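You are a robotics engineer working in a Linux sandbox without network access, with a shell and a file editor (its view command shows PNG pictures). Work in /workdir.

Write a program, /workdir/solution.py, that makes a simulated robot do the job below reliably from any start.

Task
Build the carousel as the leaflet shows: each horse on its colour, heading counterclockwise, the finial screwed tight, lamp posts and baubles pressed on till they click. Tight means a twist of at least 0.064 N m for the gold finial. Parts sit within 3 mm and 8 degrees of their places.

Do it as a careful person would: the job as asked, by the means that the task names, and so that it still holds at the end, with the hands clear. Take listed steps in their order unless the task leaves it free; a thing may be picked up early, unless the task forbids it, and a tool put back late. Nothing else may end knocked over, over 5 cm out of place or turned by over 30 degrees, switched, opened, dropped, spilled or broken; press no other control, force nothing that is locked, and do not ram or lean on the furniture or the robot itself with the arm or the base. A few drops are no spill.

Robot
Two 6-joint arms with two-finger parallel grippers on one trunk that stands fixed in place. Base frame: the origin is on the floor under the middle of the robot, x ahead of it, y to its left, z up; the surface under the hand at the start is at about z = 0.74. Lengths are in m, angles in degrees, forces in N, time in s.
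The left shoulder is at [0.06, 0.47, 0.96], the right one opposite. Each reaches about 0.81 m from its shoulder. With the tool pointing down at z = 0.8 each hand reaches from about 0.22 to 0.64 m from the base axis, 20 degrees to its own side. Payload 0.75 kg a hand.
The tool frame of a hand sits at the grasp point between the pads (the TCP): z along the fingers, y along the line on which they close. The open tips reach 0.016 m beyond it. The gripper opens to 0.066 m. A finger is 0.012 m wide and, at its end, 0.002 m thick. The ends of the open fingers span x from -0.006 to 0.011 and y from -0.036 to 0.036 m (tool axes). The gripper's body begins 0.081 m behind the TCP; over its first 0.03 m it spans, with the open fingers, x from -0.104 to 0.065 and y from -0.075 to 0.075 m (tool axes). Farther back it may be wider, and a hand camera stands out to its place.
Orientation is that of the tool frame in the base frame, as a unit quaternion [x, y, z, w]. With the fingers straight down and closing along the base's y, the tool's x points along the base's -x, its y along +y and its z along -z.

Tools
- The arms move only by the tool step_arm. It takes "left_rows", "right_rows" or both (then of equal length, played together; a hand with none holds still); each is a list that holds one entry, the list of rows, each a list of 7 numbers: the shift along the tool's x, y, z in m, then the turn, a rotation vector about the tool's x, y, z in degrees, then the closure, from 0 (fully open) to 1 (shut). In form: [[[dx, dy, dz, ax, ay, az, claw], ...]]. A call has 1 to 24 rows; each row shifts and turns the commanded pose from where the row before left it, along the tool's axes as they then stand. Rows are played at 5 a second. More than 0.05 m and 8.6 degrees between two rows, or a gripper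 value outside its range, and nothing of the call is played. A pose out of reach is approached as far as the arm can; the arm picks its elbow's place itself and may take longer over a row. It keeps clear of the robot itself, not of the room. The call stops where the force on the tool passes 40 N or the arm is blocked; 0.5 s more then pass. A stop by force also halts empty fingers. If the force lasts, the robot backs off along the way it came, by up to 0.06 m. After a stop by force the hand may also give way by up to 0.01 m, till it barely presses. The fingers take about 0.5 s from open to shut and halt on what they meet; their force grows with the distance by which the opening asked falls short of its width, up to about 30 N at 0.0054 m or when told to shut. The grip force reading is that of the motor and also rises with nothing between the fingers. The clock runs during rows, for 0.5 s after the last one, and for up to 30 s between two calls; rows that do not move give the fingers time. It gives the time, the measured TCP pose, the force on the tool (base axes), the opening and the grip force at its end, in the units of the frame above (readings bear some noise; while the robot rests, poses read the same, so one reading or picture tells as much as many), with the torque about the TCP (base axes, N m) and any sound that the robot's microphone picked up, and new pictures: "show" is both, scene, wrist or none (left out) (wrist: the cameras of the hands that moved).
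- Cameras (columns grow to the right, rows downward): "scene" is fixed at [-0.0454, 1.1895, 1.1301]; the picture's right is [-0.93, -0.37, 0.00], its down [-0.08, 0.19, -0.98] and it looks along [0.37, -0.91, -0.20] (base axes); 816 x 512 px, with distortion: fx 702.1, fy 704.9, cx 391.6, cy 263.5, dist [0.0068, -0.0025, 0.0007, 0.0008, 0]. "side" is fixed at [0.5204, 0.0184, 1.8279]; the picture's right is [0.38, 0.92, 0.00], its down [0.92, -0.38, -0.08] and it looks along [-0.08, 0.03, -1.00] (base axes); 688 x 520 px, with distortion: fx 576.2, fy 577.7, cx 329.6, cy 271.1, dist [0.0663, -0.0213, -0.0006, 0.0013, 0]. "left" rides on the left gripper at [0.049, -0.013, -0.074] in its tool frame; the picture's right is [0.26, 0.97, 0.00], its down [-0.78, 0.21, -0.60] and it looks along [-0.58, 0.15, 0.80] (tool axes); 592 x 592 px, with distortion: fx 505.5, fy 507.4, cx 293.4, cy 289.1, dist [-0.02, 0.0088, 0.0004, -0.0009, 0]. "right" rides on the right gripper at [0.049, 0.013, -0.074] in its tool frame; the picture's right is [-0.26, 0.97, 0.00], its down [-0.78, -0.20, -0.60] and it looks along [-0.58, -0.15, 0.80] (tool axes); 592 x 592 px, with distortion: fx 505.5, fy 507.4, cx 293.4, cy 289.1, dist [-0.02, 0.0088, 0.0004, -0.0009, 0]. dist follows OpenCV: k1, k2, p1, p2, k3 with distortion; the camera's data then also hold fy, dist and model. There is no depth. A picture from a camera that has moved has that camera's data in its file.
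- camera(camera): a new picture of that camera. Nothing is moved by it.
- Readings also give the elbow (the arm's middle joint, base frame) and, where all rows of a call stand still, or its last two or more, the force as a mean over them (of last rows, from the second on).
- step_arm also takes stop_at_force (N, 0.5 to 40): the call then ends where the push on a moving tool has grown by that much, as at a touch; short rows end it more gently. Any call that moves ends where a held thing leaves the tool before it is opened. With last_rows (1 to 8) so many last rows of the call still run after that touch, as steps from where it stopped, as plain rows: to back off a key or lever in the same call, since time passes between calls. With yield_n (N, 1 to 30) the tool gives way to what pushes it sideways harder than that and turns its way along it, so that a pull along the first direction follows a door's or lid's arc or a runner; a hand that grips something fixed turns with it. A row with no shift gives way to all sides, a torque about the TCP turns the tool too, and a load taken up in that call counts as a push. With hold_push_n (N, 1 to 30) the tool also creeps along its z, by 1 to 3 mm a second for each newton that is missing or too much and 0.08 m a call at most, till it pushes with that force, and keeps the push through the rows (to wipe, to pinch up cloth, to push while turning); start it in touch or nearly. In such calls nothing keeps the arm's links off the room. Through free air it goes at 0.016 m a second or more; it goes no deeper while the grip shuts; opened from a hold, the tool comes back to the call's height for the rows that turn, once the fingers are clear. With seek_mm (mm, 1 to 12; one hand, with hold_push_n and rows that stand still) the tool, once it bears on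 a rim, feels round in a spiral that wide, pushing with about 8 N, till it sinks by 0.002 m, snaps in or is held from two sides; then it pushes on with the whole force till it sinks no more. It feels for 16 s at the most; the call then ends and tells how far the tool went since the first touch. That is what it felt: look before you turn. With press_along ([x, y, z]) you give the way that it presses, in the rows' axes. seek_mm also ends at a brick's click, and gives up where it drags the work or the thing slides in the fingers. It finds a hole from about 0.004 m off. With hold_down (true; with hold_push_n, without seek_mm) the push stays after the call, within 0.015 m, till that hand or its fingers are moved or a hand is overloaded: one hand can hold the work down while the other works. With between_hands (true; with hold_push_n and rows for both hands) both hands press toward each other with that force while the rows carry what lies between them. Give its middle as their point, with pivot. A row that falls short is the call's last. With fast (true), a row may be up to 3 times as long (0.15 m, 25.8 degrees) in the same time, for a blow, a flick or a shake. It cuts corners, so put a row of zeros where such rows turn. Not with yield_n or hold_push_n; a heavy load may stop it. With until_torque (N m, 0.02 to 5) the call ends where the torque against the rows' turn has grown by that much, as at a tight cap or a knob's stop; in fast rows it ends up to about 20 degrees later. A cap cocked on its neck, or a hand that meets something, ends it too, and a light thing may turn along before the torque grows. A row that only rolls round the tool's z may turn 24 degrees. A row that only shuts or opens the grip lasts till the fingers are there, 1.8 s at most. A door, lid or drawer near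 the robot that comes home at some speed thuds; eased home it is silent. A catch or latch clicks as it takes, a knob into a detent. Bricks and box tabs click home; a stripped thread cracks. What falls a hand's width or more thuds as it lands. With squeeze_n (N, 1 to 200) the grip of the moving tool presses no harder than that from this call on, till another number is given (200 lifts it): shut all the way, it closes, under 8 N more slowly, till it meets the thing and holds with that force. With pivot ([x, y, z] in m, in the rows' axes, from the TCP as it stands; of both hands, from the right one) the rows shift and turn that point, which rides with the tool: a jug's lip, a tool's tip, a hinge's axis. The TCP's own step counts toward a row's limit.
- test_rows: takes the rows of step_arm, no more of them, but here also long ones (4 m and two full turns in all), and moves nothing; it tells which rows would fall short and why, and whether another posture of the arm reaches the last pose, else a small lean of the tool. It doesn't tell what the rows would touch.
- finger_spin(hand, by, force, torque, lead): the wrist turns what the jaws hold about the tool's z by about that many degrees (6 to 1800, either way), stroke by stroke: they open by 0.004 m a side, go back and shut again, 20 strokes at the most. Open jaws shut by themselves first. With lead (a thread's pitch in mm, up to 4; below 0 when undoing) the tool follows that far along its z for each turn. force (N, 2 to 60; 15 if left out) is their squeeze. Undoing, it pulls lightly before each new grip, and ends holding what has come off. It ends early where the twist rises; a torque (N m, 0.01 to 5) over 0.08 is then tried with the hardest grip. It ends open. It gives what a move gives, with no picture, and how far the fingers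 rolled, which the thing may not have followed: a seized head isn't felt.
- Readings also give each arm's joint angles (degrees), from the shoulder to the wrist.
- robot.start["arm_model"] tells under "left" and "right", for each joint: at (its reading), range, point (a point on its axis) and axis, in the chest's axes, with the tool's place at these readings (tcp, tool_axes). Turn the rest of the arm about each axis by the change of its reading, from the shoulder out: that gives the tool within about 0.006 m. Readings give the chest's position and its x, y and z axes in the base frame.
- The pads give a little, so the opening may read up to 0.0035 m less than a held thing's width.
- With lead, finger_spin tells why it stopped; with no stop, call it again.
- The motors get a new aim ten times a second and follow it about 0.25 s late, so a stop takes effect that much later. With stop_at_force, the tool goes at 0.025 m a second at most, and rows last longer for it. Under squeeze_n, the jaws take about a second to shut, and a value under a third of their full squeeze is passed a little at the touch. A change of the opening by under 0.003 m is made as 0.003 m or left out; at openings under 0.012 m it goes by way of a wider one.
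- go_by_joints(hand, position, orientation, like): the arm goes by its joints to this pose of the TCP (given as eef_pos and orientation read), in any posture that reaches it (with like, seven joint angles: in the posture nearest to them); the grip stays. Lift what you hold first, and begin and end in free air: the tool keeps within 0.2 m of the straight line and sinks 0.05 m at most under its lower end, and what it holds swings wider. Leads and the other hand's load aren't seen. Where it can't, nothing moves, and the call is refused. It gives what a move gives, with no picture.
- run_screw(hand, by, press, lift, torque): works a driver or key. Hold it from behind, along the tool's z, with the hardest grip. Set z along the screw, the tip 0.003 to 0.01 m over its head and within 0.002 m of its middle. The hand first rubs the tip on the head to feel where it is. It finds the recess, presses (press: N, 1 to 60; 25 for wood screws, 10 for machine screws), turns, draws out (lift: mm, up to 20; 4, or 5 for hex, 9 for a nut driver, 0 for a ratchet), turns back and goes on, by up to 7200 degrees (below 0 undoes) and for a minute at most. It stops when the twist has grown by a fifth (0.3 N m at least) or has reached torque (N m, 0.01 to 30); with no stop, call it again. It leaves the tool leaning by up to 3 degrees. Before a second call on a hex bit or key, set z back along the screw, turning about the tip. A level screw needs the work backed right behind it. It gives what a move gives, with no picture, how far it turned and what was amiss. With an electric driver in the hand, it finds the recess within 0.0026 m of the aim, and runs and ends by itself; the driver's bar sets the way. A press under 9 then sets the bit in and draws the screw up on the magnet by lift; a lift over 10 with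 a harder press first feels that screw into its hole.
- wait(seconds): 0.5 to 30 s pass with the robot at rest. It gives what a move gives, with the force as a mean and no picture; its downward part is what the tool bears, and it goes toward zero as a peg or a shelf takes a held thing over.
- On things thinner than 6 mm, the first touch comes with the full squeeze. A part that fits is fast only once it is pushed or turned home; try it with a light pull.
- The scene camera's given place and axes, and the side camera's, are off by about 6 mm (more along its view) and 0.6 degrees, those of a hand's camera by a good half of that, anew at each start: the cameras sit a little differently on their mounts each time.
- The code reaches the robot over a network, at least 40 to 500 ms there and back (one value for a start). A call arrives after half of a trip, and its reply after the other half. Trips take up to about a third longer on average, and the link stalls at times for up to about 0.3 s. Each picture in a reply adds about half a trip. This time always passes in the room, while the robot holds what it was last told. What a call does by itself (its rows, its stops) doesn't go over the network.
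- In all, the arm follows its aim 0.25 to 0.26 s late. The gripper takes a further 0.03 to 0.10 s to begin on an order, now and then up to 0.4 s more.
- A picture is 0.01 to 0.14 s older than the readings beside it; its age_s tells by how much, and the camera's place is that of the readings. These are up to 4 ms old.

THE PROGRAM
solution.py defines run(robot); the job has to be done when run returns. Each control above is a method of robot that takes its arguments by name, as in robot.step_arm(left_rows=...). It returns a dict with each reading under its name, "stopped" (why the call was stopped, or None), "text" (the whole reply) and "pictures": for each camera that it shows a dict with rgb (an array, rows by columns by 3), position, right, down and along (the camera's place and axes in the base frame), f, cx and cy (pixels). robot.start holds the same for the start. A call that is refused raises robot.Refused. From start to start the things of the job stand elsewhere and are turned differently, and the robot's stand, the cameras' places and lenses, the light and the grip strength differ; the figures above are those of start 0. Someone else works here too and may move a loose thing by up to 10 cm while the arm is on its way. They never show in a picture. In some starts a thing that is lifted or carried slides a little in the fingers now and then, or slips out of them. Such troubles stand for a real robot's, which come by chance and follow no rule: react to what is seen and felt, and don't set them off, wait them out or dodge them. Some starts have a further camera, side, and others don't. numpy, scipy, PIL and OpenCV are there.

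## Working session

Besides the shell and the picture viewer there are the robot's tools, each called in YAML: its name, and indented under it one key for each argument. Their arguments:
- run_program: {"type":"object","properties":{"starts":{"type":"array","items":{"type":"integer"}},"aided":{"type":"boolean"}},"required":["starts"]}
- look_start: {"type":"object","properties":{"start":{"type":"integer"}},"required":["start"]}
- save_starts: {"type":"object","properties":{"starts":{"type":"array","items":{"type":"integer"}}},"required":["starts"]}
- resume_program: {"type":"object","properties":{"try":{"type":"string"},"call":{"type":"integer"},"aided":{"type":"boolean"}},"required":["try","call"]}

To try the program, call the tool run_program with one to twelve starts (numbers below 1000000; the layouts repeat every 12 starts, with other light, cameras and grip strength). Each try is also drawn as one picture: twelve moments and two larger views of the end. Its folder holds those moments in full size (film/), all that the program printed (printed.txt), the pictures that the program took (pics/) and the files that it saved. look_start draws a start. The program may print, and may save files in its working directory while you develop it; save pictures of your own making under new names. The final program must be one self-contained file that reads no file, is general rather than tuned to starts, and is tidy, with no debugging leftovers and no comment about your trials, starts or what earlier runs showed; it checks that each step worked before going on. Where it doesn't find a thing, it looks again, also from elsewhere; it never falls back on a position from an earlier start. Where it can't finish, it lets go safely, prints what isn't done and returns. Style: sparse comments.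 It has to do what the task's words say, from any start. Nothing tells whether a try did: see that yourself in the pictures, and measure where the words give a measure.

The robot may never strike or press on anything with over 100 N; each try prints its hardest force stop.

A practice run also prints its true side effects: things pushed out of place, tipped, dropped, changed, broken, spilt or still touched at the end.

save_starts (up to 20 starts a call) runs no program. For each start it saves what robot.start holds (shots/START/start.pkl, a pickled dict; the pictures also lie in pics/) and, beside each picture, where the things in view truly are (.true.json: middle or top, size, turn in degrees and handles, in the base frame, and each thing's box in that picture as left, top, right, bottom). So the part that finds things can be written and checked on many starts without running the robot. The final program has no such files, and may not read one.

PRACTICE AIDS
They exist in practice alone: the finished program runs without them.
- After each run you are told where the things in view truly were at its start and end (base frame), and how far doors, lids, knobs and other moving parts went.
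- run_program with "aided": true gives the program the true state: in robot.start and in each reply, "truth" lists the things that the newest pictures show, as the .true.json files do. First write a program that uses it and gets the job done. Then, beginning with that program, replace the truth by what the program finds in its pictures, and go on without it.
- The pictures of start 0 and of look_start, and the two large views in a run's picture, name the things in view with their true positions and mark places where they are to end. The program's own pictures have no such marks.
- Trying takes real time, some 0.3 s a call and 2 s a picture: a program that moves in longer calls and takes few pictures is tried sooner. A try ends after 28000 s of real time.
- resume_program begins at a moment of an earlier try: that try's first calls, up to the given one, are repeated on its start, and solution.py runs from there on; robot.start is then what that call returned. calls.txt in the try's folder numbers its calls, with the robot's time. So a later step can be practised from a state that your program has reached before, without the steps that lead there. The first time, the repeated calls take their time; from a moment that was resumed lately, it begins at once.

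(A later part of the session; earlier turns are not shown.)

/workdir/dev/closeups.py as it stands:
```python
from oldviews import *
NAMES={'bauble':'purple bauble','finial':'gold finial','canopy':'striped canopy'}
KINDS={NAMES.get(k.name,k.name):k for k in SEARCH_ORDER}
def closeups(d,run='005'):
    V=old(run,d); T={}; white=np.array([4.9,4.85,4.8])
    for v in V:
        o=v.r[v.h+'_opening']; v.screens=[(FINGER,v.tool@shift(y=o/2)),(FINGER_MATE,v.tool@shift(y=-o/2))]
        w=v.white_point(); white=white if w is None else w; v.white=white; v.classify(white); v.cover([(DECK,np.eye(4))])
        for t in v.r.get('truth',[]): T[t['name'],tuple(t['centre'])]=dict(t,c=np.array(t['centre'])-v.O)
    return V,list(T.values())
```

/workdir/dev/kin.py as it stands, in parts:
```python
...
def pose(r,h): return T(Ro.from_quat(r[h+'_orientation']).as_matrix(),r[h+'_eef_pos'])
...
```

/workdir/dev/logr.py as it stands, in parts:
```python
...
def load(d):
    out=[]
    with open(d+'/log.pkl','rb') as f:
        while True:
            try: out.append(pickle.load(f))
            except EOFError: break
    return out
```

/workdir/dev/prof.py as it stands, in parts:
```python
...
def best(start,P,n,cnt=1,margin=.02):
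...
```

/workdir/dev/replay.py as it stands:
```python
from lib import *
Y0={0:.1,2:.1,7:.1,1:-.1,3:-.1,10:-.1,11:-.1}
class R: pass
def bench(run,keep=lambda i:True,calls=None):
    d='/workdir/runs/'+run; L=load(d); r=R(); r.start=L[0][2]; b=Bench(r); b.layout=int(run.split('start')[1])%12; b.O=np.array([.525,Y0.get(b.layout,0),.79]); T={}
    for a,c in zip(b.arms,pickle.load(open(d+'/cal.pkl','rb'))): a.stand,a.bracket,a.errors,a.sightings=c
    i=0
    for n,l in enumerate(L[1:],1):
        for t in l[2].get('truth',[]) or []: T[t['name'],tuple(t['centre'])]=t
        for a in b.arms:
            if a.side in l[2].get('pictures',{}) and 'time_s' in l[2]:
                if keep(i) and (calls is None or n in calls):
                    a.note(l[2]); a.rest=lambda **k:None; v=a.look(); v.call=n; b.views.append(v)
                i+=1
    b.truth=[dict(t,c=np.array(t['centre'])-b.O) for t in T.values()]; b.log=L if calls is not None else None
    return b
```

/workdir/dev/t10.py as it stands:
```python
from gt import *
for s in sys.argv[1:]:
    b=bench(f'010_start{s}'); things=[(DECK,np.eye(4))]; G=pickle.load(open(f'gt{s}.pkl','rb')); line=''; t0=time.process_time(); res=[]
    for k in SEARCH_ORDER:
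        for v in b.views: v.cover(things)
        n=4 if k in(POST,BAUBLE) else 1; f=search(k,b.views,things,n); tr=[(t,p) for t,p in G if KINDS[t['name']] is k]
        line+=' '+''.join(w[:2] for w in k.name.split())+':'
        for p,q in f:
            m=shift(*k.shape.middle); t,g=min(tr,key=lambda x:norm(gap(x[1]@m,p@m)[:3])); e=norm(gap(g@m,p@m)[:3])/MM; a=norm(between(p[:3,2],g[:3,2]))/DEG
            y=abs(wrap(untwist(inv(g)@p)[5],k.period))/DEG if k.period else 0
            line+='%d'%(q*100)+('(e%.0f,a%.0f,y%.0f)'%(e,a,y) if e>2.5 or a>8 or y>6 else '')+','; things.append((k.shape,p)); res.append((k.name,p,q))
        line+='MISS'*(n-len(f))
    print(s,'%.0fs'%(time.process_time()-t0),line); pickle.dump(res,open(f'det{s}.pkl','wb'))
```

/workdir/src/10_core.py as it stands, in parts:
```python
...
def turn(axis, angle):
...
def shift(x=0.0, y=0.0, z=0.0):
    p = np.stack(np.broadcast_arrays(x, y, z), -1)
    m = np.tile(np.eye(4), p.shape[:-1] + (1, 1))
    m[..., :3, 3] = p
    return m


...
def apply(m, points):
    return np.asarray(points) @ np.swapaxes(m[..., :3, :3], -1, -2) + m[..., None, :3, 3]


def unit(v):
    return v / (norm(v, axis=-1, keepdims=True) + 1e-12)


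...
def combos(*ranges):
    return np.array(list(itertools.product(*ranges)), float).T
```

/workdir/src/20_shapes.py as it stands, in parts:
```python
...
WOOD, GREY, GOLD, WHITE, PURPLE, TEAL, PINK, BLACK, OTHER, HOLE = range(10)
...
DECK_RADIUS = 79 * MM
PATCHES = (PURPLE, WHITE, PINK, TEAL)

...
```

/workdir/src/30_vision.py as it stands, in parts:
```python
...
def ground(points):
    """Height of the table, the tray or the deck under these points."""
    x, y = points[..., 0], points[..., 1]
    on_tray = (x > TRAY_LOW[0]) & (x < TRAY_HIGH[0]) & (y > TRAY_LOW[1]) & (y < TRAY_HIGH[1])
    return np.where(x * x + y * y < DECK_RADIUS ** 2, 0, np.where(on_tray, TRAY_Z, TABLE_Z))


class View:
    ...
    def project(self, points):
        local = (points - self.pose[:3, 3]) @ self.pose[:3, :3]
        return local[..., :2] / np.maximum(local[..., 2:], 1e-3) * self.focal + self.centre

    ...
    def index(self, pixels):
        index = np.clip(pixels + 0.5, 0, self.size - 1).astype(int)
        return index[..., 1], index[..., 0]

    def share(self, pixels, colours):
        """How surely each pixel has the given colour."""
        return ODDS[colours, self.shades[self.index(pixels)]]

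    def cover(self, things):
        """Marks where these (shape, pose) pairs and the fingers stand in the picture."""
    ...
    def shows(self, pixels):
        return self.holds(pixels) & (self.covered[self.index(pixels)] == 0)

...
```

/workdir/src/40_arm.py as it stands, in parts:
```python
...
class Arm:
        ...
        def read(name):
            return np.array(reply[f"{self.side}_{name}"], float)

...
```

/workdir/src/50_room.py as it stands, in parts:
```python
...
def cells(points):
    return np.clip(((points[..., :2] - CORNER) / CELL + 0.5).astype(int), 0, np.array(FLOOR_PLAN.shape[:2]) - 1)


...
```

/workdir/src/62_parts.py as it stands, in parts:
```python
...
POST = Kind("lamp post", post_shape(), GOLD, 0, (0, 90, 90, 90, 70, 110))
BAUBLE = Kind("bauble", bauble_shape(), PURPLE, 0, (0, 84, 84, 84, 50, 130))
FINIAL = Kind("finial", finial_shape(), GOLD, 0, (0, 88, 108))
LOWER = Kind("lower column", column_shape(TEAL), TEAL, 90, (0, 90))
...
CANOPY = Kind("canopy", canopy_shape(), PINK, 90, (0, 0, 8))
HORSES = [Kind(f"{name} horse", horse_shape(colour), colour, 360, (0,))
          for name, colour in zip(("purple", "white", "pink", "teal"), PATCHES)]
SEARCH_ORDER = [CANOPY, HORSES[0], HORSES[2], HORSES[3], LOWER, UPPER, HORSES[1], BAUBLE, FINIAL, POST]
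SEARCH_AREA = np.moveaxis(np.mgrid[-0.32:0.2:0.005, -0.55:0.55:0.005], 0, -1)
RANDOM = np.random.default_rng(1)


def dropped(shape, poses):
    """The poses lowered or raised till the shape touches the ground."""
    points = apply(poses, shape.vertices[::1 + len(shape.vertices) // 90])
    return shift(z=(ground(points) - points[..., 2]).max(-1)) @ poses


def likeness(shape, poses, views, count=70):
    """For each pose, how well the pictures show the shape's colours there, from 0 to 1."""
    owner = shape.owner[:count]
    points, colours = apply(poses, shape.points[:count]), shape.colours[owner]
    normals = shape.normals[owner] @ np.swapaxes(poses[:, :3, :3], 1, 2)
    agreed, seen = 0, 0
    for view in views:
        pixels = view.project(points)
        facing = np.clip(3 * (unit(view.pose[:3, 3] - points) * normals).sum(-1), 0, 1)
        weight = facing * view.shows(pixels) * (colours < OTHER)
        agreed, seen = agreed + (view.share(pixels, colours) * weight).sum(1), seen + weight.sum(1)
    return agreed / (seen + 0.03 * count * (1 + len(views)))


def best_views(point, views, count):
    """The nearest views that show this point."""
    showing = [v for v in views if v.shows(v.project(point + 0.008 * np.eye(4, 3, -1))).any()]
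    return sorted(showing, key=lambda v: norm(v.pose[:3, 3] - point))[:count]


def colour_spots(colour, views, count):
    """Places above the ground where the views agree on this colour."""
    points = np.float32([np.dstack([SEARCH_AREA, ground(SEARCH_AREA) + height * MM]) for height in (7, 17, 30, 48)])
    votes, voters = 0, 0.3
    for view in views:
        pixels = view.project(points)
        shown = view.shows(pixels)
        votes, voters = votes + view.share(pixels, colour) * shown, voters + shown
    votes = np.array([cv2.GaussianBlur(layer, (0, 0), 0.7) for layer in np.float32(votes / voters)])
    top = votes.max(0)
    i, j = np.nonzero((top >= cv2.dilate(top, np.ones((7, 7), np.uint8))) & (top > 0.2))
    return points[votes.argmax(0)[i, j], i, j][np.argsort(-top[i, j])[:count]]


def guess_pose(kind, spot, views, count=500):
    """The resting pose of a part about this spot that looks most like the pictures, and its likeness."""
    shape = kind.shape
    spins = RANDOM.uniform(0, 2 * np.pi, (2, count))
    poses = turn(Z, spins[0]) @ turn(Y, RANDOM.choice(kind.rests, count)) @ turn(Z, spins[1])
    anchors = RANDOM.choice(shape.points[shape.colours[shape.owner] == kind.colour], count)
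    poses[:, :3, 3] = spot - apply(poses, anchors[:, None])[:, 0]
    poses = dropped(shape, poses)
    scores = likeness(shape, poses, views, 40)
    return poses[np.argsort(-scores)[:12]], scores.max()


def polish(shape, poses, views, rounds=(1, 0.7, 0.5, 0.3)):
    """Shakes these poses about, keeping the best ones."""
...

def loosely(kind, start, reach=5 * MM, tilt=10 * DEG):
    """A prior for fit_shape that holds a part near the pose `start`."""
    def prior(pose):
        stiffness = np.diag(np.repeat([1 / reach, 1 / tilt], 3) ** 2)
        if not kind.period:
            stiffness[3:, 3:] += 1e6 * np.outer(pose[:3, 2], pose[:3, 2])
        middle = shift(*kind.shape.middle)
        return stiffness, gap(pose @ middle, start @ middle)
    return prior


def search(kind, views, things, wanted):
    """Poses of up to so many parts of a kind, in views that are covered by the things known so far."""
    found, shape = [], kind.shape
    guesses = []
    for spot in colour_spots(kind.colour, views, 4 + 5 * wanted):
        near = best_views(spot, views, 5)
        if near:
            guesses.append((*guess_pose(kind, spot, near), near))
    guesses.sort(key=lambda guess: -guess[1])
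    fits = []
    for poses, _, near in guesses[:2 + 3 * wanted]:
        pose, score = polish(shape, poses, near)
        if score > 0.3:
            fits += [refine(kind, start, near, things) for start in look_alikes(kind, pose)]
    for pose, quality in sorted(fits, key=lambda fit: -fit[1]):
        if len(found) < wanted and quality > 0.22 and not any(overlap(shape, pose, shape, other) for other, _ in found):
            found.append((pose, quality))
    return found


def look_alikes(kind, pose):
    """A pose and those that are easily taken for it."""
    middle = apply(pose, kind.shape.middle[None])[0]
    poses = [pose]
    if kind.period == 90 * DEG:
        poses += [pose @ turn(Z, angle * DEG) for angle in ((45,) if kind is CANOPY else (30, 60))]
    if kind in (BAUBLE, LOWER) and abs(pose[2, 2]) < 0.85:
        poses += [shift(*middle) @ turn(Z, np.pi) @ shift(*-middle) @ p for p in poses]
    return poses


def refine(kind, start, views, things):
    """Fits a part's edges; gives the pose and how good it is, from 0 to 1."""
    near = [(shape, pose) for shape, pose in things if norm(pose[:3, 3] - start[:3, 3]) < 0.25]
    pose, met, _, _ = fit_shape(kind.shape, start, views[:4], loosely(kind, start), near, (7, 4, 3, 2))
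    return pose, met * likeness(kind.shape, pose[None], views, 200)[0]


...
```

View /workdir/v/m.png

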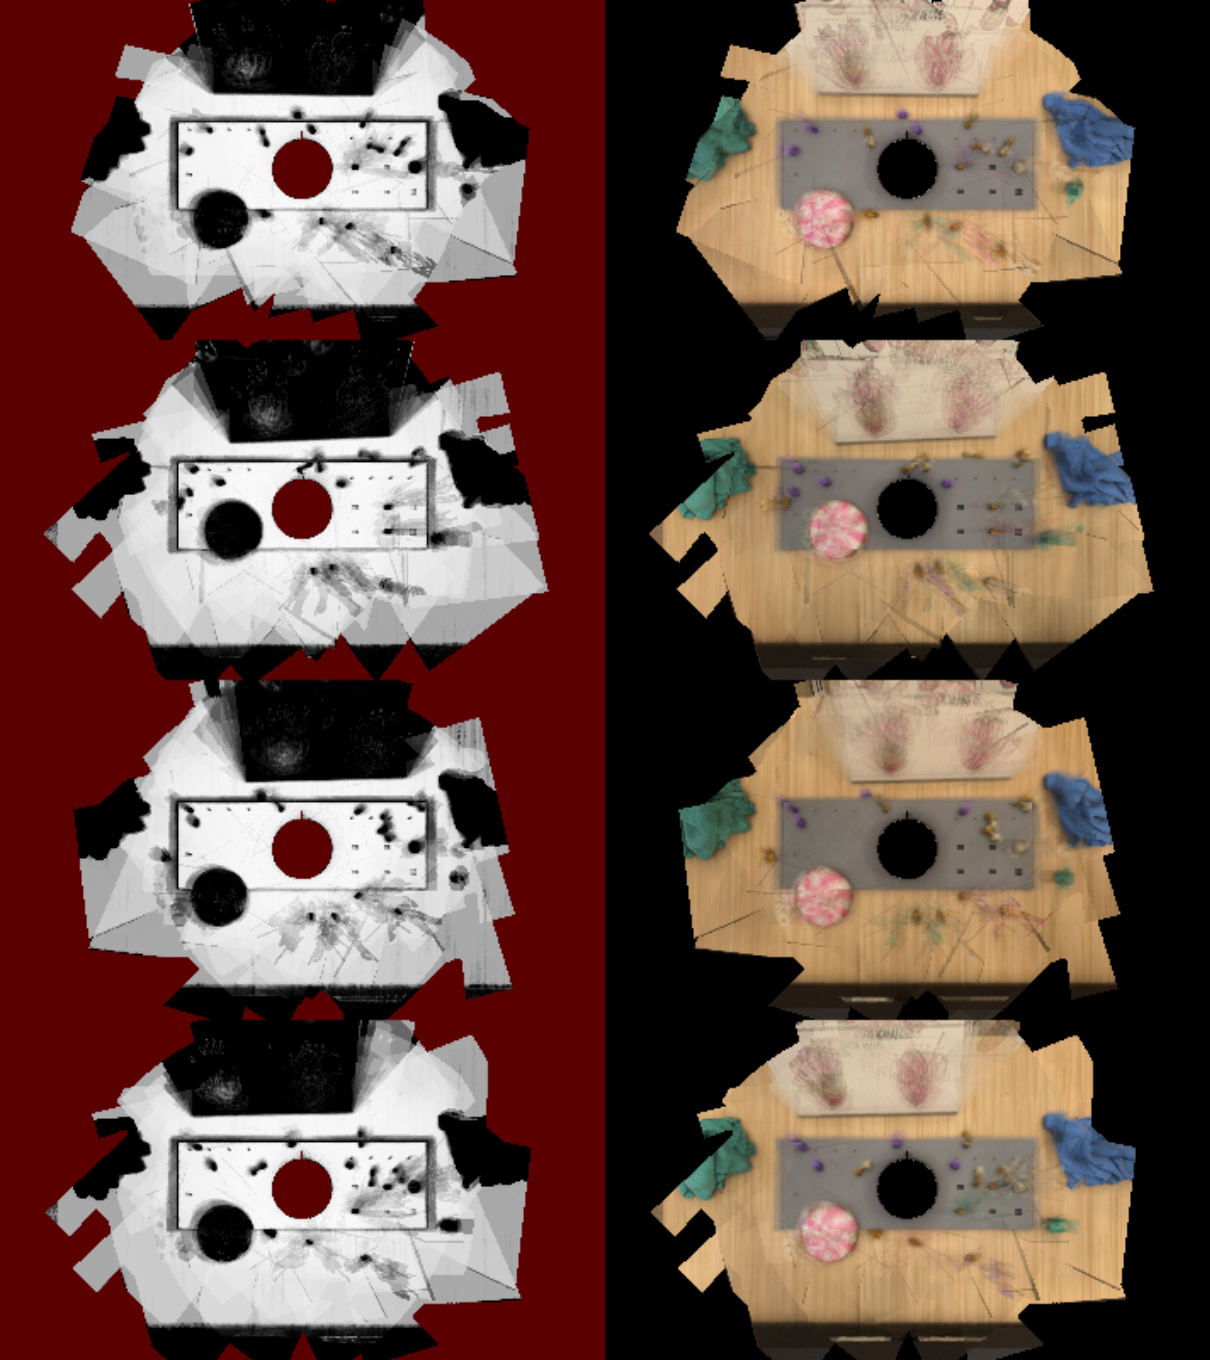

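```bash
cd /workdir; python3 - <<'E'
s=open('src/62_parts.py').read()
s=s.replace("SEARCH_AREA = np.moveaxis(np.mgrid[-0.32:0.2:0.005, -0.55:0.55:0.005], 0, -1)\n","SEARCH_AREA = np.dstack([FLOOR_PLAN, ground(FLOOR_PLAN)])[1::3, 1::3]\n")
a=s.index('def colour_spots'); b=s.index('def guess_pose')
s=s[:a]+'''def poll(points, views, colours):
    """The share of the views that show one of these colours at each point."""
    votes, voters = 0, 0.4
    for view in views:
        pixels = view.project(points)
        shown = view.shows(pixels) & (unit(view.pose[:3, 3] - points)[..., 2] > 0.35)
        votes, voters = votes + sum(view.share(pixels, colour) for colour in colours) * shown, voters + shown
    return np.float32(votes / voters)


def disc_mask(radius):
    return cv2.getStructuringElement(cv2.MORPH_ELLIPSE, (2 * radius + 1,) * 2)


def colour_spots(colour, views, area, count):
    """Places above these cells of the search area where the views agree on a colour."""
    points = SEARCH_AREA[area] + np.array([7, 17, 30, 46])[:, None, None] * (0, 0, MM)
    votes = np.zeros((len(points), *area.shape), np.float32)
    votes[:, area] = np.maximum(poll(points, views, [colour]) - 0.5 * poll(points, views, [WOOD, GREY]), 0)
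    votes = np.array([cv2.GaussianBlur(layer, (0, 0), 0.6) for layer in votes])
    top = votes.max(0)
    peaks = (top >= cv2.dilate(top, disc_mask(3))) & (top > 0.12) & area
    return points[votes.argmax(0)[peaks], np.flatnonzero(peaks[area])][np.argsort(-top[peaks])[:count]]


'''+s[b:]
s=s.replace("def search(kind, views, things, wanted):","def search(kind, views, things, wanted, area):").replace("colour_spots(kind.colour, views, 4 + 5 * wanted)","colour_spots(kind.colour, views, area, 10 + 3 * wanted)")
s=s.replace("""    if kind in (BAUBLE, LOWER) and abs(pose[2, 2]) < 0.85:
        poses += [shift(*middle) @ turn(Z, np.pi) @ shift(*-middle) @ p for p in poses]
""","""    if kind is LOWER and abs(pose[2, 2]) < 0.85:
        poses += [shift(*middle) @ turn(Z, np.pi) @ shift(*-middle) @ p for p in poses]
    if kind is BAUBLE:
        lying = turn(Z, np.arange(0, 360, 45) * DEG) @ turn(Y, 83 * DEG)
        poses += [shift(*middle) @ p @ shift(*-kind.shape.middle) for p in (np.eye(4), *lying)]
""")
s=s.replace("guesses[:2 + 3 * wanted]","guesses[:3 + 2 * wanted]")
open('src/62_parts.py','w').write(s)
s=open('dev/t10.py').read()
s=s.replace("res=[]\n","""res=[]
    for v in b.views: v.cover(things)
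    bare=poll(SEARCH_AREA,b.views,[WOOD,GREY]); clutter=cv2.morphologyEx(np.uint8(bare<.35),cv2.MORPH_OPEN,disc_mask(7))>0; clutter&=(norm(SEARCH_AREA[...,:2],axis=2)>.09)
    taken=(cv2.dilate(np.uint8(bare<.6),disc_mask(3))>0)&(np.abs(SEARCH_AREA[...,:2]-(-.06,0))<(.27,.56)).all(2)
""").replace("f=search(k,b.views,things,n);","f=search(k,b.views,things,n,taken if k is CANOPY else taken&~clutter);").replace("        line+='MISS'","        if k is CANOPY: clutter&=norm(SEARCH_AREA[...,:2]-f[0][0][:2,3],axis=2)>.11\n        line+='MISS'")
open('dev/t10.py','w').write(s)
E
cd dev; export OMP_NUM_THREADS=1 OPENBLAS_NUM_THREADS=1; (python3 t10.py 0 1 2 3 4 5 & python3 t10.py 6 7 8 9 10 11; wait)
```

```text
0 19s  ca:66, puho:49, piho:31, teho:52, loco:MISS upco:MISS whho:54, ba:79,76,73,71, fi:MISS lapo:51,50,49,42,
1 16s  ca:64, puho:50, piho:55, teho:45, loco:MISS upco:MISS whho:MISS ba:80,76,76,63, fi:MISS lapo:45,43,41,40,
2 16s  ca:63, puho:55, piho:45, teho:51, loco:MISS upco:MISS whho:MISS ba:75,74,69,67, fi:66, lapo:47,44,44,42,
3 18s  ca:68, puho:54, piho:53, teho:49, loco:MISS upco:MISS whho:MISS ba:69,68,64,57, fi:MISS lapo:59,56,50,41,
4 17s  ca:60, puho:55, piho:51, teho:49, loco:MISS upco:MISS whho:MISS ba:75,74,74,68, fi:MISS lapo:62,49,48,48,
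5 23s  ca:61, puho:56, piho:49, teho:52, loco:MISS upco:MISS whho:MISS ba:76,74,73,72, fi:29(e14,a114,y0), lapo:61,57,41,40,
6 18s  ca:67, puho:49, piho:51, teho:50, loco:MISS upco:MISS whho:MISS ba:75,74,69,52, fi:64, lapo:46,41,40,38,
7 20s  ca:66, puho:48, piho:55, teho:45, loco:MISS upco:MISS whho:48, ba:78,77,67,65, fi:73, lapo:52,50,49,45,
8 18s  ca:62, puho:56, piho:58, teho:56, loco:MISS upco:MISS whho:32, ba:78,72,67,43(e4,a173,y0), fi:51, lapo:65,52,42,40,
9 20s  ca:68, puho:43, piho:47, teho:53, loco:MISS upco:MISS whho:MISS ba:76,75,75,70, fi:62, lapo:65,51,48,34,
10 18s  ca:72, puho:54, piho:46, teho:51, loco:MISS upco:MISS whho:MISS ba:75(e0,a9,y0),73,68,65, fi:54, lapo:64,55,49,47,
11 23s  ca:74, puho:51, piho:50, teho:43, loco:MISS upco:MISS whho:MISS ba:81,80,75,74, fi:65, lapo:49,44,43,38,
```

```bash
cd /workdir/dev; cat > t18.py <<'E'
from gt import *
for s in sys.argv[1:]:
    b=bench(f'010_start{s}'); things=[(DECK,np.eye(4))]; G=pickle.load(open(f'gt{s}.pkl','rb'))
    for v in b.views: v.cover(things)
    bare=poll(SEARCH_AREA,b.views,[WOOD,GREY]); clutter=cv2.morphologyEx(np.uint8(bare<.35),cv2.MORPH_OPEN,disc_mask(7))>0; clutter&=(norm(SEARCH_AREA[...,:2],axis=2)>.09)
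    taken=(cv2.dilate(np.uint8(bare<.6),disc_mask(3))>0)&(np.abs(SEARCH_AREA[...,:2]-(-.06,0))<(.27,.56)).all(2)
    for k in SEARCH_ORDER:
        for v in b.views: v.cover(things)
        tr=[(t,p) for t,p in G if KINDS[t['name']] is k]
        if k in (LOWER,UPPER,HORSES[1],FINIAL):
            t,g=tr[0]; sp=colour_spots(k.colour,b.views,taken&~clutter,40); d=norm(sp-t['c'],axis=1); i=d.argmin(); near=best_views(sp[i],b.views,5)
            ps,sc=guess_pose(k,sp[i],near); p,sc2=polish(k.shape,ps,near)
            oth=[guess_pose(k,x,best_views(x,b.views,5))[1] for x in sp[:13]]
            print(s,k.name,'spot',i,'of',len(sp),'d %.0f'%(d[i]/MM),'views',len(near),'true like %.2f'%likeness(k.shape,g[None],near)[0],'q %.2f'%refine(k,g,near,things)[1],'guess %.2f pol %.2f'%(sc,sc2),gap(g,p)/[MM,MM,MM,DEG,DEG,DEG],np.array(oth))
            if k is LOWER: print(sp[:6]*1000)
        things+=[(k.shape,p) for t,p in tr]
        if k is CANOPY: clutter&=norm(SEARCH_AREA[...,:2]-tr[0][1][:2,3],axis=2)>.11
E
python3 t18.py 0 3
```

```text
0 lower column spot 2 of 16 d 7 views 4 true like 0.68 q 0.48 guess 0.77 pol 0.75 [   2.2    -3.94    0.49    5.31  -11.34 -156.65] [0.92 0.9  0.74 0.87 0.85 0.89 0.89 0.8  0.85 0.91 0.81 0.1  0.39]
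[[  55.5  421.   -43. ]
 [ 100.5  407.5  -20. ]
 [ -52.5 -434.   -20. ]
 [  33.   470.5  -20. ]
 [  15.   484.   -33. ]
 [ 145.5  425.5  -33. ]]
0 upper column spot 9 of 40 d 38 views 5 true like 0.70 q 0.44 guess 0.65 pol 0.71 [  0.52  -0.41  -0.78  -0.42   1.82 -20.53] [0.73 0.79 0.77 0.79 0.78 0.76 0.7  0.58 0.66 0.62 0.22 0.39 0.46]
0 white horse spot 11 of 40 d 9 views 4 true like 0.69 q 0.55 guess 0.69 pol 0.76 [ 0.29  0.94 -1.61  0.43 -1.27 -1.35] [0.51 0.48 0.52 0.49 0.48 0.45 0.47 0.28 0.34 0.26 0.68 0.68 0.32]
0 finial spot 0 of 15 d 14 views 5 true like 0.69 q 0.56 guess 0.71 pol 0.77 [ -2.12  -7.82  -7.33 -49.04  90.77 -79.64] [0.71 0.36 0.38 0.42 0.44 0.25 0.17 0.33 0.2  0.   0.19 0.13 0.11]
3 lower column spot 0 of 18 d 6 views 5 true like 0.74 q 0.52 guess 0.76 pol 0.80 [-0.78 -1.33  1.76 -5.59  2.92 77.53] [0.76 0.89 0.91 0.86 0.89 0.88 0.89 0.86 0.8  0.89 0.13 0.37 0.47]
[[ -79.5 -357.5  -20. ]
 [  82.5  412.    -4. ]
 [  55.5  421.   -43. ]
 [ 100.5  403.   -20. ]
 [ 154.5  425.5   -4. ]
 [  33.   466.   -20. ]]
3 upper column spot 10 of 40 d 12 views 5 true like 0.43 q 0.26 guess 0.53 pol 0.59 [-3.93  1.57 18.69 -0.44 -1.51 17.16] [0.78 0.73 0.75 0.75 0.79 0.66 0.81 0.79 0.79 0.71 0.53 0.54 0.22]
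3 white horse spot 16 of 40 d 14 views 5 true like 0.54 q 0.40 guess 0.50 pol 0.55 [   0.65    1.51    0.5     2.76   -1.63 -167.5 ] [0.51 0.38 0.5  0.48 0.52 0.43 0.5  0.53 0.48 0.44 0.32 0.33 0.46]
3 finial spot 1 of 16 d 10 views 5 true like 0.71 q 0.55 guess 0.75 pol 0.82 [ -13.67    0.9    -9.81   90.97   13.36 -131.59] [0.54 0.79 0.45 0.44 0.54 0.42 0.26 0.28 0.15 0.23 0.24 0.33 0.12]
```

```bash
cd /workdir; python3 - <<'E'
s=open('src/62_parts.py').read()
a=s.index('def likeness'); b=s.index('def best_views')
s=s[:a]+'''def likeness(shape, poses, views, count=90):
    """For each pose, how well the pictures show the shape's colours there and not beside it; 1 at best."""
    owner = shape.owner[:count]
    points, colours = apply(poses, shape.points[:count]), shape.colours[owner]
    normals = shape.normals[owner] @ np.swapaxes(poses[:, :3, :3], 1, 2)
    agreed, seen = np.zeros((2, 2, len(poses)))
    for view in views:
        facing = (unit(view.pose[:3, 3] - points) * normals).sum(-1)
        pixels = view.project(np.array([points, points + 3 * MM * normals]))
        weight = np.clip([3 * facing, 1.6 - 4 * np.abs(facing)], 0, 1) * view.shows(pixels) * (colours < OTHER)
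        agreed, seen = agreed + (view.share(pixels, colours) * weight).sum(2), seen + weight.sum(2)
    inside, beside = agreed / (seen + 0.02 * len(owner) * (1 + len(views)))
    return inside - 0.6 * beside


'''+s[b:]
s=s.replace("scores = likeness(shape, poses, views, 40)","scores = likeness(shape, poses, views, 60)").replace("if score > 0.3:","if score > 0.2:")
s=s.replace("return pose, met * likeness(kind.shape, pose[None], views, 200)[0]","return pose, np.sqrt(met * max(likeness(kind.shape, pose[None], views, 300)[0], 0))").replace("quality > 0.22","quality > 0.35")
open('src/62_parts.py','w').write(s)
s=open('dev/t10.py').read()
s=s.replace("disc_mask(7))>0;","disc_mask(7)); clutter=cv2.dilate(clutter,disc_mask(2))>0;").replace(">.09)",">.105)")
open('dev/t10.py','w').write(s)
E
cd dev; export OMP_NUM_THREADS=1 OPENBLAS_NUM_THREADS=1; (python3 t10.py 0 1 2 3 4 5 & python3 t10.py 6 7 8 9 10 11; wait)
```

```text
0 28s  ca:77, puho:61, piho:61, teho:59, loco:65, upco:MISS whho:65, ba:90,87,86,85, fi:42(e15,a92,y0), lapo:71,71,69,68,
1 24s  ca:77, puho:62, piho:66, teho:59, loco:59, upco:66(e0,a0,y41), whho:58, ba:90,89,88,82, fi:MISS lapo:68,67,66,65,
2 24s  ca:74, puho:61, piho:58, teho:65, loco:35(e802,a159,y17), upco:MISS whho:MISS ba:87,86,84,82, fi:77, lapo:68,68,66,65,
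3 28s  ca:77, puho:65, piho:65, teho:60, loco:66, upco:MISS whho:MISS ba:85,84,83,77, fi:47(e12,a83,y0), lapo:76,74,70,63,
4 30s  ca:76, puho:64, piho:61, teho:62, loco:MISS upco:60(e0,a0,y9), whho:MISS ba:87,87,87,83, fi:72, lapo:80,69,68,68,
5 22s  ca:74, puho:66, piho:61, teho:67, loco:61, upco:MISS whho:49, ba:88,87,87,85, fi:75, lapo:78,77,65,65,
6 28s  ca:79, puho:64, piho:59, teho:65, loco:59, upco:53(e0,a0,y42), whho:56, ba:87,85,84,74, fi:49(e16,a93,y0), lapo:69,67,63,62,
7 26s  ca:80, puho:60, piho:66, teho:65, loco:MISS upco:56(e0,a0,y19), whho:60, ba:89,88,83,83, fi:43(e12,a111,y0), lapo:73,73,71,67,
8 28s  ca:74, puho:64, piho:68, teho:65, loco:69, upco:55(e0,a0,y21), whho:MISS ba:90,87,82,65(e4,a176,y0), fi:66, lapo:79,71,66,57,
9 25s  ca:77, puho:60, piho:59, teho:64, loco:MISS upco:MISS whho:MISS ba:88,87,87,85, fi:50(e15,a101,y0), lapo:79,71,69,60,
10 27s  ca:80, puho:63, piho:58, teho:61, loco:65, upco:MISS whho:58, ba:88,86,84,81, fi:46(e17,a86,y0), lapo:81,75,70,69,
11 33s  ca:81, puho:36(e3,a3,y178), piho:61, teho:59, loco:64, upco:MISS whho:MISS ba:90,89,88,87, fi:73(e2,a12,y0), lapo:71,68,65,38(e93,a90,y0),
```

```bash
cd /workdir; python3 - <<'E'
s=open('src/20_shapes.py').read()
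s=s.replace("PATCHES = (PURPLE","TRAY_SOCKETS, SOCKET_DEPTH = combos((5, -60), (-140, -225, -295)).T * MM, 7 * MM\nPATCHES = (PURPLE")
open('src/20_shapes.py','w').write(s)
s=open('src/62_parts.py').read()
a=s.index('def dropped'); b=s.index('def likeness')
s=s[:a]+'''def dropped(shape, poses):
    """The poses lowered or raised till the shape touches the ground or the floor of a socket."""
    points = apply(poses, shape.vertices[::1 + len(shape.vertices) // 90])
    socketed = (norm(poses[:, None, :2, 3] - TRAY_SOCKETS, axis=2).min(1) < 8 * MM) & (poses[:, 2, 2] > 0.99)
    return shift(z=(ground(points) - points[..., 2]).max(1) - SOCKET_DEPTH * socketed) @ poses


'''+s[b:]
a=s.index('def guess_pose'); b=s.index('def loosely')
s=s[:a]+'''def guess_poses(kind, spot, views, count=400):
    """Resting poses of a part about this spot that look most like the pictures, and the best likeness."""
    shape = kind.shape
    spins = RANDOM.uniform(0, 2 * np.pi, (2, count))
    poses = turn(Z, spins[0]) @ turn(Y, RANDOM.choice(kind.rests, count)) @ turn(Z, spins[1])
    anchors = RANDOM.choice(shape.points[shape.colours[shape.owner] == kind.colour], (count, 2)).mean(1)
    poses[:, :3, 3] = spot - apply(poses, anchors[:, None])[:, 0]
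    poses = dropped(shape, poses)
    scores = likeness(shape, poses, views, 50)
    return poses[np.argsort(-scores)[:32]], scores.max()


def climb(shape, poses, views):
    """Slides and turns each pose on the ground toward more likeness, keeping fewer and fewer of them."""
    for size, keep in ((1, 24), (0.8, 16), (0.7, 10), (0.5, 6), (0.35, 4), (0.25, 3)):
        steps = size * RANDOM.normal(0, 1, (3, len(poses), 200 // len(poses)))
        steps[:, :, 0] = 0
        middles = apply(poses, shape.middle[None])
        tries = shift(*steps[:2] * (2.5 * MM + shape.radius / 25)) @ shift(*middles.T).swapaxes(0, 1) @ turn(
            Z, steps[2] * 7 * MM / shape.radius) @ shift(*-middles.T).swapaxes(0, 1) @ poses[:, None]
        tries = dropped(shape, tries.reshape(-1, 4, 4))
        scores = likeness(shape, tries, views).reshape(len(poses), -1)
        best = np.argsort(-scores.max(1))[:keep]
        poses = tries.reshape(len(poses), -1, 4, 4)[best, scores[best].argmax(1)]
    return poses, scores[best].max(1)


'''+s[b:]
s=s.replace("guess_pose(kind, spot, near)","guess_poses(kind, spot, near)")
s=s.replace("""        pose, score = polish(shape, poses, near)
        if score > 0.2:
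            fits += [refine(kind, start, near, things) for start in look_alikes(kind, pose)]
""","""        poses, scores = climb(shape, poses, near)
        if scores[0] > 0.2:
            starts = [poses[0], *(p for p in poses[1:] if norm(p[:3, 2] - poses[0][:3, 2]) > 0.4)]
            fits += [refine(kind, start, near, things) for start in starts + look_alikes(kind, poses[0])]
""")
s=s.replace("""    poses = [pose]
    if kind.period == 90""","""    poses = []
    if kind.period == 90""").replace('''"""A pose and those that are easily taken for it."""''','''"""Poses that are easily taken for this one."""''')
s=s.replace("@ shift(*-middle) @ p for p in poses]","@ shift(*-middle) @ p for p in [pose, *poses]]")
open('src/62_parts.py','w').write(s)
s=open('dev/t18.py').read()
s=s.replace("disc_mask(7))>0;","disc_mask(7)); clutter=cv2.dilate(clutter,disc_mask(2))>0;").replace(">.09)",">.105)").replace("guess_pose(","guess_poses(").replace("p,sc2=polish(k.shape,ps,near)","p,sc2=climb(k.shape,ps,near); p,sc2=p[0],sc2[0]").replace("            if k is LOWER: print(sp[:6]*1000)\n","")
open('dev/t18.py','w').write(s)
E
cd dev; export OMP_NUM_THREADS=1 OPENBLAS_NUM_THREADS=1; (python3 t18.py 0 3 & python3 t18.py 9 4; wait)
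```

```text
0 lower column spot 0 of 11 d 7 views 4 true like 0.59 q 0.65 guess 0.68 pol 0.69 [  0.03  -0.06  -0.17  -0.05  -0.02 -89.55] [0.65 0.55 0.55 0.54 0.08 0.52 0.3  0.07 0.36 0.38 0.38]
0 upper column spot 1 of 40 d 38 views 5 true like 0.58 q 0.60 guess 0.61 pol 0.60 [-0.32  0.73 -0.43  0.01 -0.06 -8.18] [0.49 0.6  0.58 0.46 0.44 0.2  0.31 0.36 0.3  0.2  0.46 0.18 0.55]
0 white horse spot 6 of 40 d 9 views 4 true like 0.55 q 0.66 guess 0.55 pol 0.62 [-0.44  0.55 -0.    0.03  0.01  0.96] [0.26 0.21 0.26 0.19 0.18 0.53 0.48 0.23 0.16 0.16 0.25 0.2  0.31]
0 finial spot 0 of 15 d 14 views 5 true like 0.59 q 0.69 guess 0.64 pol 0.68 [  0.03  -4.87 -11.03 -81.04 -43.04  62.92] [0.64 0.32 0.35 0.36 0.41 0.22 0.15 0.35 0.14 0.   0.13 0.13 0.1 ]
3 lower column spot 0 of 13 d 6 views 5 true like 0.64 q 0.66 guess 0.68 pol 0.71 [ 0.54 -0.43 -0.11  0.01  0.03 35.73] [0.68 0.48 0.47 0.54 0.52 0.4  0.4  0.31 0.36 0.2  0.23 0.05 0.15]
3 upper column spot 2 of 40 d 12 views 5 true like 0.31 q 0.46 guess 0.40 pol 0.40 [-3.65 -5.62 -1.4  -0.    0.02 31.96] [0.36 0.32 0.42 0.44 0.48 0.59 0.23 0.48 0.49 0.26 0.22 0.29 0.45]
3 white horse spot 13 of 40 d 14 views 5 true like 0.33 q 0.52 guess 0.35 pol 0.39 [-0.76 -0.61 -0.29 -0.02 -0.01  2.17] [0.14 0.16 0.19 0.21 0.23 0.18 0.19 0.2  0.38 0.16 0.21 0.25 0.21]
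3 finial spot 1 of 15 d 10 views 5 true like 0.60 q 0.68 guess 0.60 pol 0.70 [ -6.35   1.98 -10.55 -72.18  63.85  80.19] [0.41 0.62 0.39 0.36 0.43 0.32 0.17 0.22 0.21 0.26 0.21 0.1  0.25]
9 lower column spot 0 of 10 d 8 views 5 true like 0.51 q 0.65 guess 0.60 pol 0.71 [  -2.93  -59.44    0.46  139.92   -5.63 -108.53] [0.64 0.59 0.58 0.51 0.45 0.52 0.63 0.24 0.47 0.04]
9 upper column spot 1 of 40 d 39 views 5 true like 0.54 q 0.55 guess 0.52 pol 0.58 [ 0.53 -0.84 -0.73  0.04 -0.04 53.46] [0.54 0.6  0.22 0.48 0.51 0.5  0.24 0.5  0.25 0.51 0.45 0.26 0.39]
9 white horse spot 7 of 40 d 19 views 5 true like 0.33 q 0.52 guess 0.36 pol 0.39 [-0.76 -1.82 -0.17  0.01  0.01 -2.33] [0.23 0.27 0.24 0.23 0.19 0.22 0.17 0.33 0.21 0.21 0.17 0.28 0.34]
9 finial spot 0 of 10 d 12 views 5 true like 0.71 q 0.73 guess 0.65 pol 0.72 [-0.25 -0.24  0.36  0.73 -1.01  4.81] [0.64 0.38 0.37 0.36 0.36 0.3  0.17 0.16 0.32 0.06]
4 lower column spot 2 of 8 d 28 views 2 true like 0.51 q 0.62 guess 0.65 pol 0.70 [ -8.   -36.15  17.14 -40.34  96.42  90.04] [0.51 0.53 0.57 0.57 0.57 0.49 0.47 0.15]
4 upper column spot 2 of 40 d 10 views 5 true like 0.41 q 0.60 guess 0.47 pol 0.50 [ -0.02   1.95  -0.67  -0.27   0.04 173.5 ] [0.5  0.52 0.45 0.47 0.47 0.19 0.29 0.52 0.2  0.21 0.51 0.55 0.35]
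4 white horse spot 4 of 40 d 15 views 5 true like 0.34 q 0.52 guess 0.35 pol 0.40 [-0.55 -0.67 -0.1   0.02  0.04 -0.32] [0.2  0.17 0.22 0.2  0.32 0.2  0.19 0.19 0.22 0.26 0.23 0.16 0.21]
4 finial spot 0 of 13 d 13 views 5 true like 0.63 q 0.71 guess 0.64 pol 0.67 [  0.52   1.11   1.03 -12.3    4.19   8.47] [0.53 0.31 0.33 0.41 0.32 0.17 0.07 0.09 0.15 0.03 0.17 0.11 0.2 ]
```

```bash
cd /workdir/dev; cat > t19.py <<'E'
from gt import *
ims=[]
for s in '39':
    b=bench(f'010_start{s}'); things=[(DECK,np.eye(4))]
    for v in b.views: v.cover(things)
    bare=poll(SEARCH_AREA,b.views,[WOOD,GREY]); clutter=cv2.morphologyEx(np.uint8(bare<.35),cv2.MORPH_OPEN,disc_mask(7)); clutter=cv2.dilate(clutter,disc_mask(2))>0; clutter&=(norm(SEARCH_AREA[...,:2],axis=2)>.105)
    taken=(cv2.dilate(np.uint8(bare<.6),disc_mask(3))>0)&(np.abs(SEARCH_AREA[...,:2]-(-.06,0))<(.27,.56)).all(2)
    im=np.uint8(np.dstack([bare*255,bare*255*(1-.5*(taken&~clutter)),np.where(clutter,150,bare*255)]))
    for c,col in ((WHITE,(0,255,255)),(TEAL,(0,255,0))):
        for p in colour_spots(c,b.views,taken&~clutter,25): i,j=cells(p)//3; im[i,j]=col
    ims.append(im[::-1,::-1])
cv2.imwrite('../v/m.png',cv2.resize(np.vstack(ims),None,fx=3,fy=3,interpolation=cv2.INTER_NEAREST))
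E
rm -f ../v/m.png; python3 t19.py
```

```text
(no output)
```

View /workdir/v/m.png

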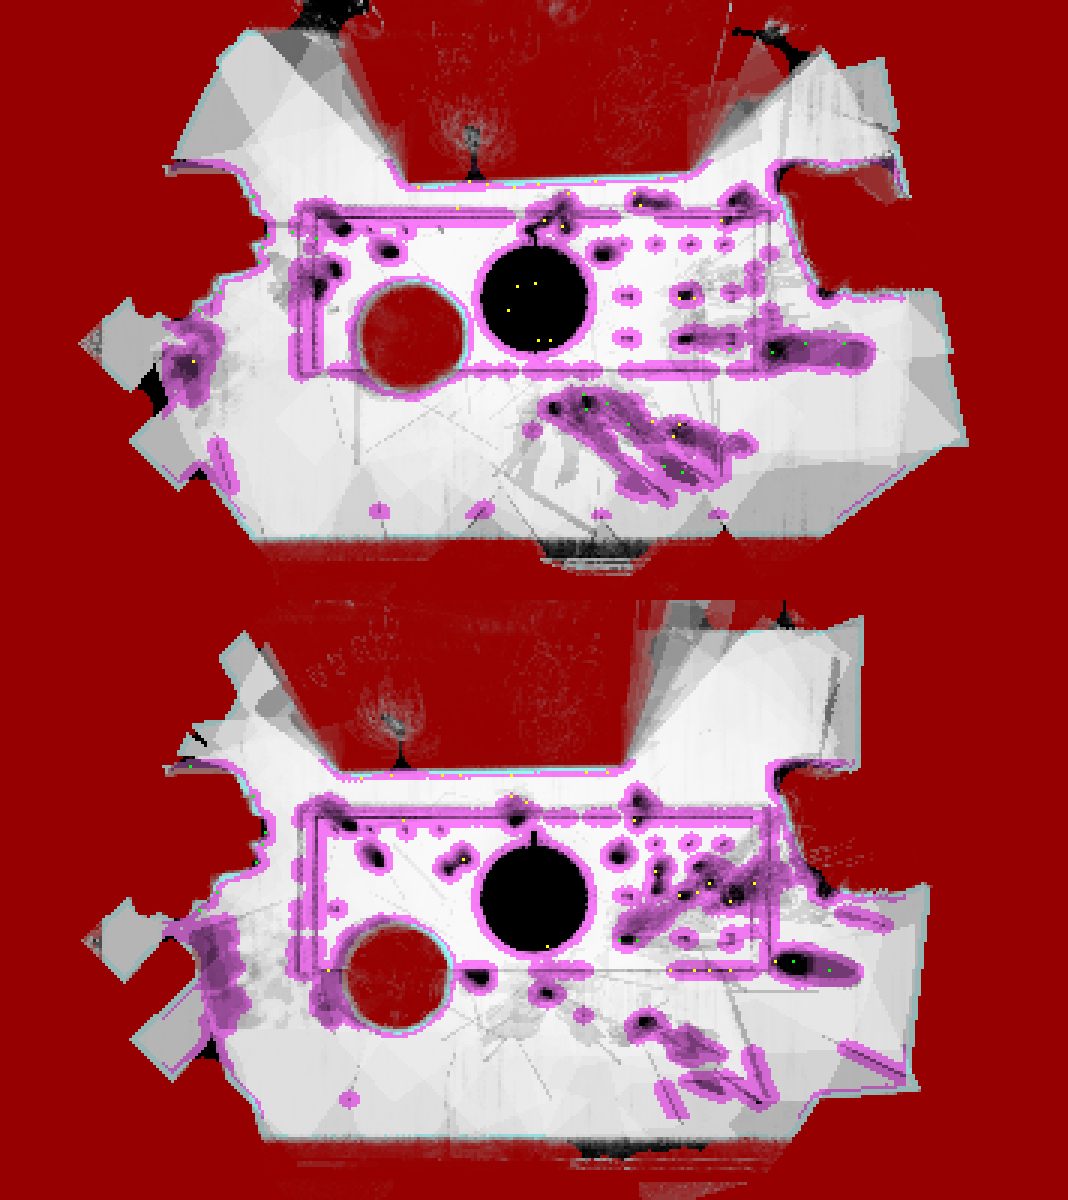

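```bash
cd /workdir; python3 - <<'E'
s=open('dev/t10.py').read()
s=s.replace("    taken=(cv2.dilate(np.uint8(bare<.6),disc_mask(3))>0)&(np.abs(SEARCH_AREA[...,:2]-(-.06,0))<(.27,.56)).all(2)\n","    zone=(np.abs(SEARCH_AREA[...,:2]-(-.06,0))<(.27,.56)).all(2)\n")
s=s.replace("taken if k is CANOPY else taken&~clutter","zone&(bare<.3) if k is CANOPY else zone&(cv2.dilate(np.uint8((bare<.5)&~clutter),disc_mask(2))>0)&~clutter")
open('dev/t10.py','w').write(s)
s=open('src/62_parts.py').read()
s=s.replace("guesses[:3 + 2 * wanted]","guesses[:4 + 2 * wanted]")
a=s.index('def look_alikes'); b=s.index('def refine')
s=s[:a]+'''def look_alikes(kind, pose):
    """Poses that are easily taken for this one."""
    if kind in (BAUBLE, FINIAL):
        bulk = np.array([0, 0, 11 * MM if kind is BAUBLE else 7 * MM])
        turns = np.r_[[np.eye(4)], turn(Z, np.arange(0, 360, 45) * DEG) @ turn(Y, kind.rests[1])]
        return list(dropped(kind.shape, shift(*apply(pose, [bulk])[0]) @ turns @ shift(*-bulk)))
    poses = [pose]
    if kind.period == 90 * DEG:
        poses += [pose @ turn(Z, angle * DEG) for angle in ((45,) if kind is CANOPY else (30, 60))]
    if kind in (LOWER, POST) and abs(pose[2, 2]) < 0.85 or kind in HORSES:
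        middle = apply(pose, kind.shape.middle[None])[0]
        poses += [shift(*middle) @ turn(Z, np.pi) @ shift(*-middle) @ p for p in poses]
    return poses[1:]


'''+s[b:]
open('src/62_parts.py','w').write(s)
E
cd dev; export OMP_NUM_THREADS=1 OPENBLAS_NUM_THREADS=1; (python3 t10.py 0 1 2 3 4 5 & python3 t10.py 6 7 8 9 10 11; wait)
```

```text
0 28s  ca:75, puho:61, piho:61, teho:62, loco:65, upco:60(e1,a1,y27), whho:65, ba:89,86,86,85, fi:72, lapo:72,71,68,67,
1 35s  ca:76, puho:62, piho:66, teho:58, loco:59, upco:65(e0,a0,y45), whho:58, ba:90,90,88,80, fi:70, lapo:66,65,64,62,
2 35s  ca:74, puho:61, piho:58, teho:65, loco:63(e9,a180,y0), upco:61(e0,a1,y21), whho:63, ba:87,85,84,81, fi:78, lapo:68,66,66,64,
3 33s  ca:77, puho:65, piho:65, teho:61, loco:66, upco:49, whho:52, ba:85,85,82,76, fi:67, lapo:76,75,72,64,
4 29s  ca:77, puho:64, piho:61, teho:64, loco:MISS upco:60(e0,a0,y32), whho:52, ba:88,87,86,83, fi:71, lapo:79,70,69,66,
5 28s  ca:69, puho:67, piho:61, teho:67, loco:61, upco:67(e1,a0,y25), whho:50, ba:88,88,86,85, fi:74, lapo:77,75,65,63,
6 36s  ca:79, puho:65, piho:60, teho:65, loco:59, upco:54(e0,a0,y30), whho:55, ba:87,86,85,75, fi:73, lapo:68,67,62,62,
7 38s  ca:79, puho:60, piho:66, teho:65, loco:62, upco:56(e0,a0,y21), whho:60, ba:89,88,83,82, fi:81, lapo:73,72,71,69,
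8 39s  ca:74, puho:64, piho:68, teho:65, loco:69, upco:58(e0,a0,y27), whho:51, ba:91,88,83,72, fi:67, lapo:79,71,68,65,
9 28s  ca:79, puho:60, piho:62, teho:63, loco:68(e9,a180,y0), upco:57(e0,a0,y30), whho:51, ba:89,88,88,85, fi:48(e16,a108,y0), lapo:80,71,71,62,
10 34s  ca:80, puho:63, piho:58, teho:61, loco:67, upco:58(e0,a0,y32), whho:58, ba:87,87,84,81, fi:69, lapo:80,73,70,68,
11 36s  ca:81, puho:61, piho:62, teho:59, loco:64, upco:65(e1,a1,y23), whho:60, ba:90,89,88,87, fi:76, lapo:70,65,65,62,
```

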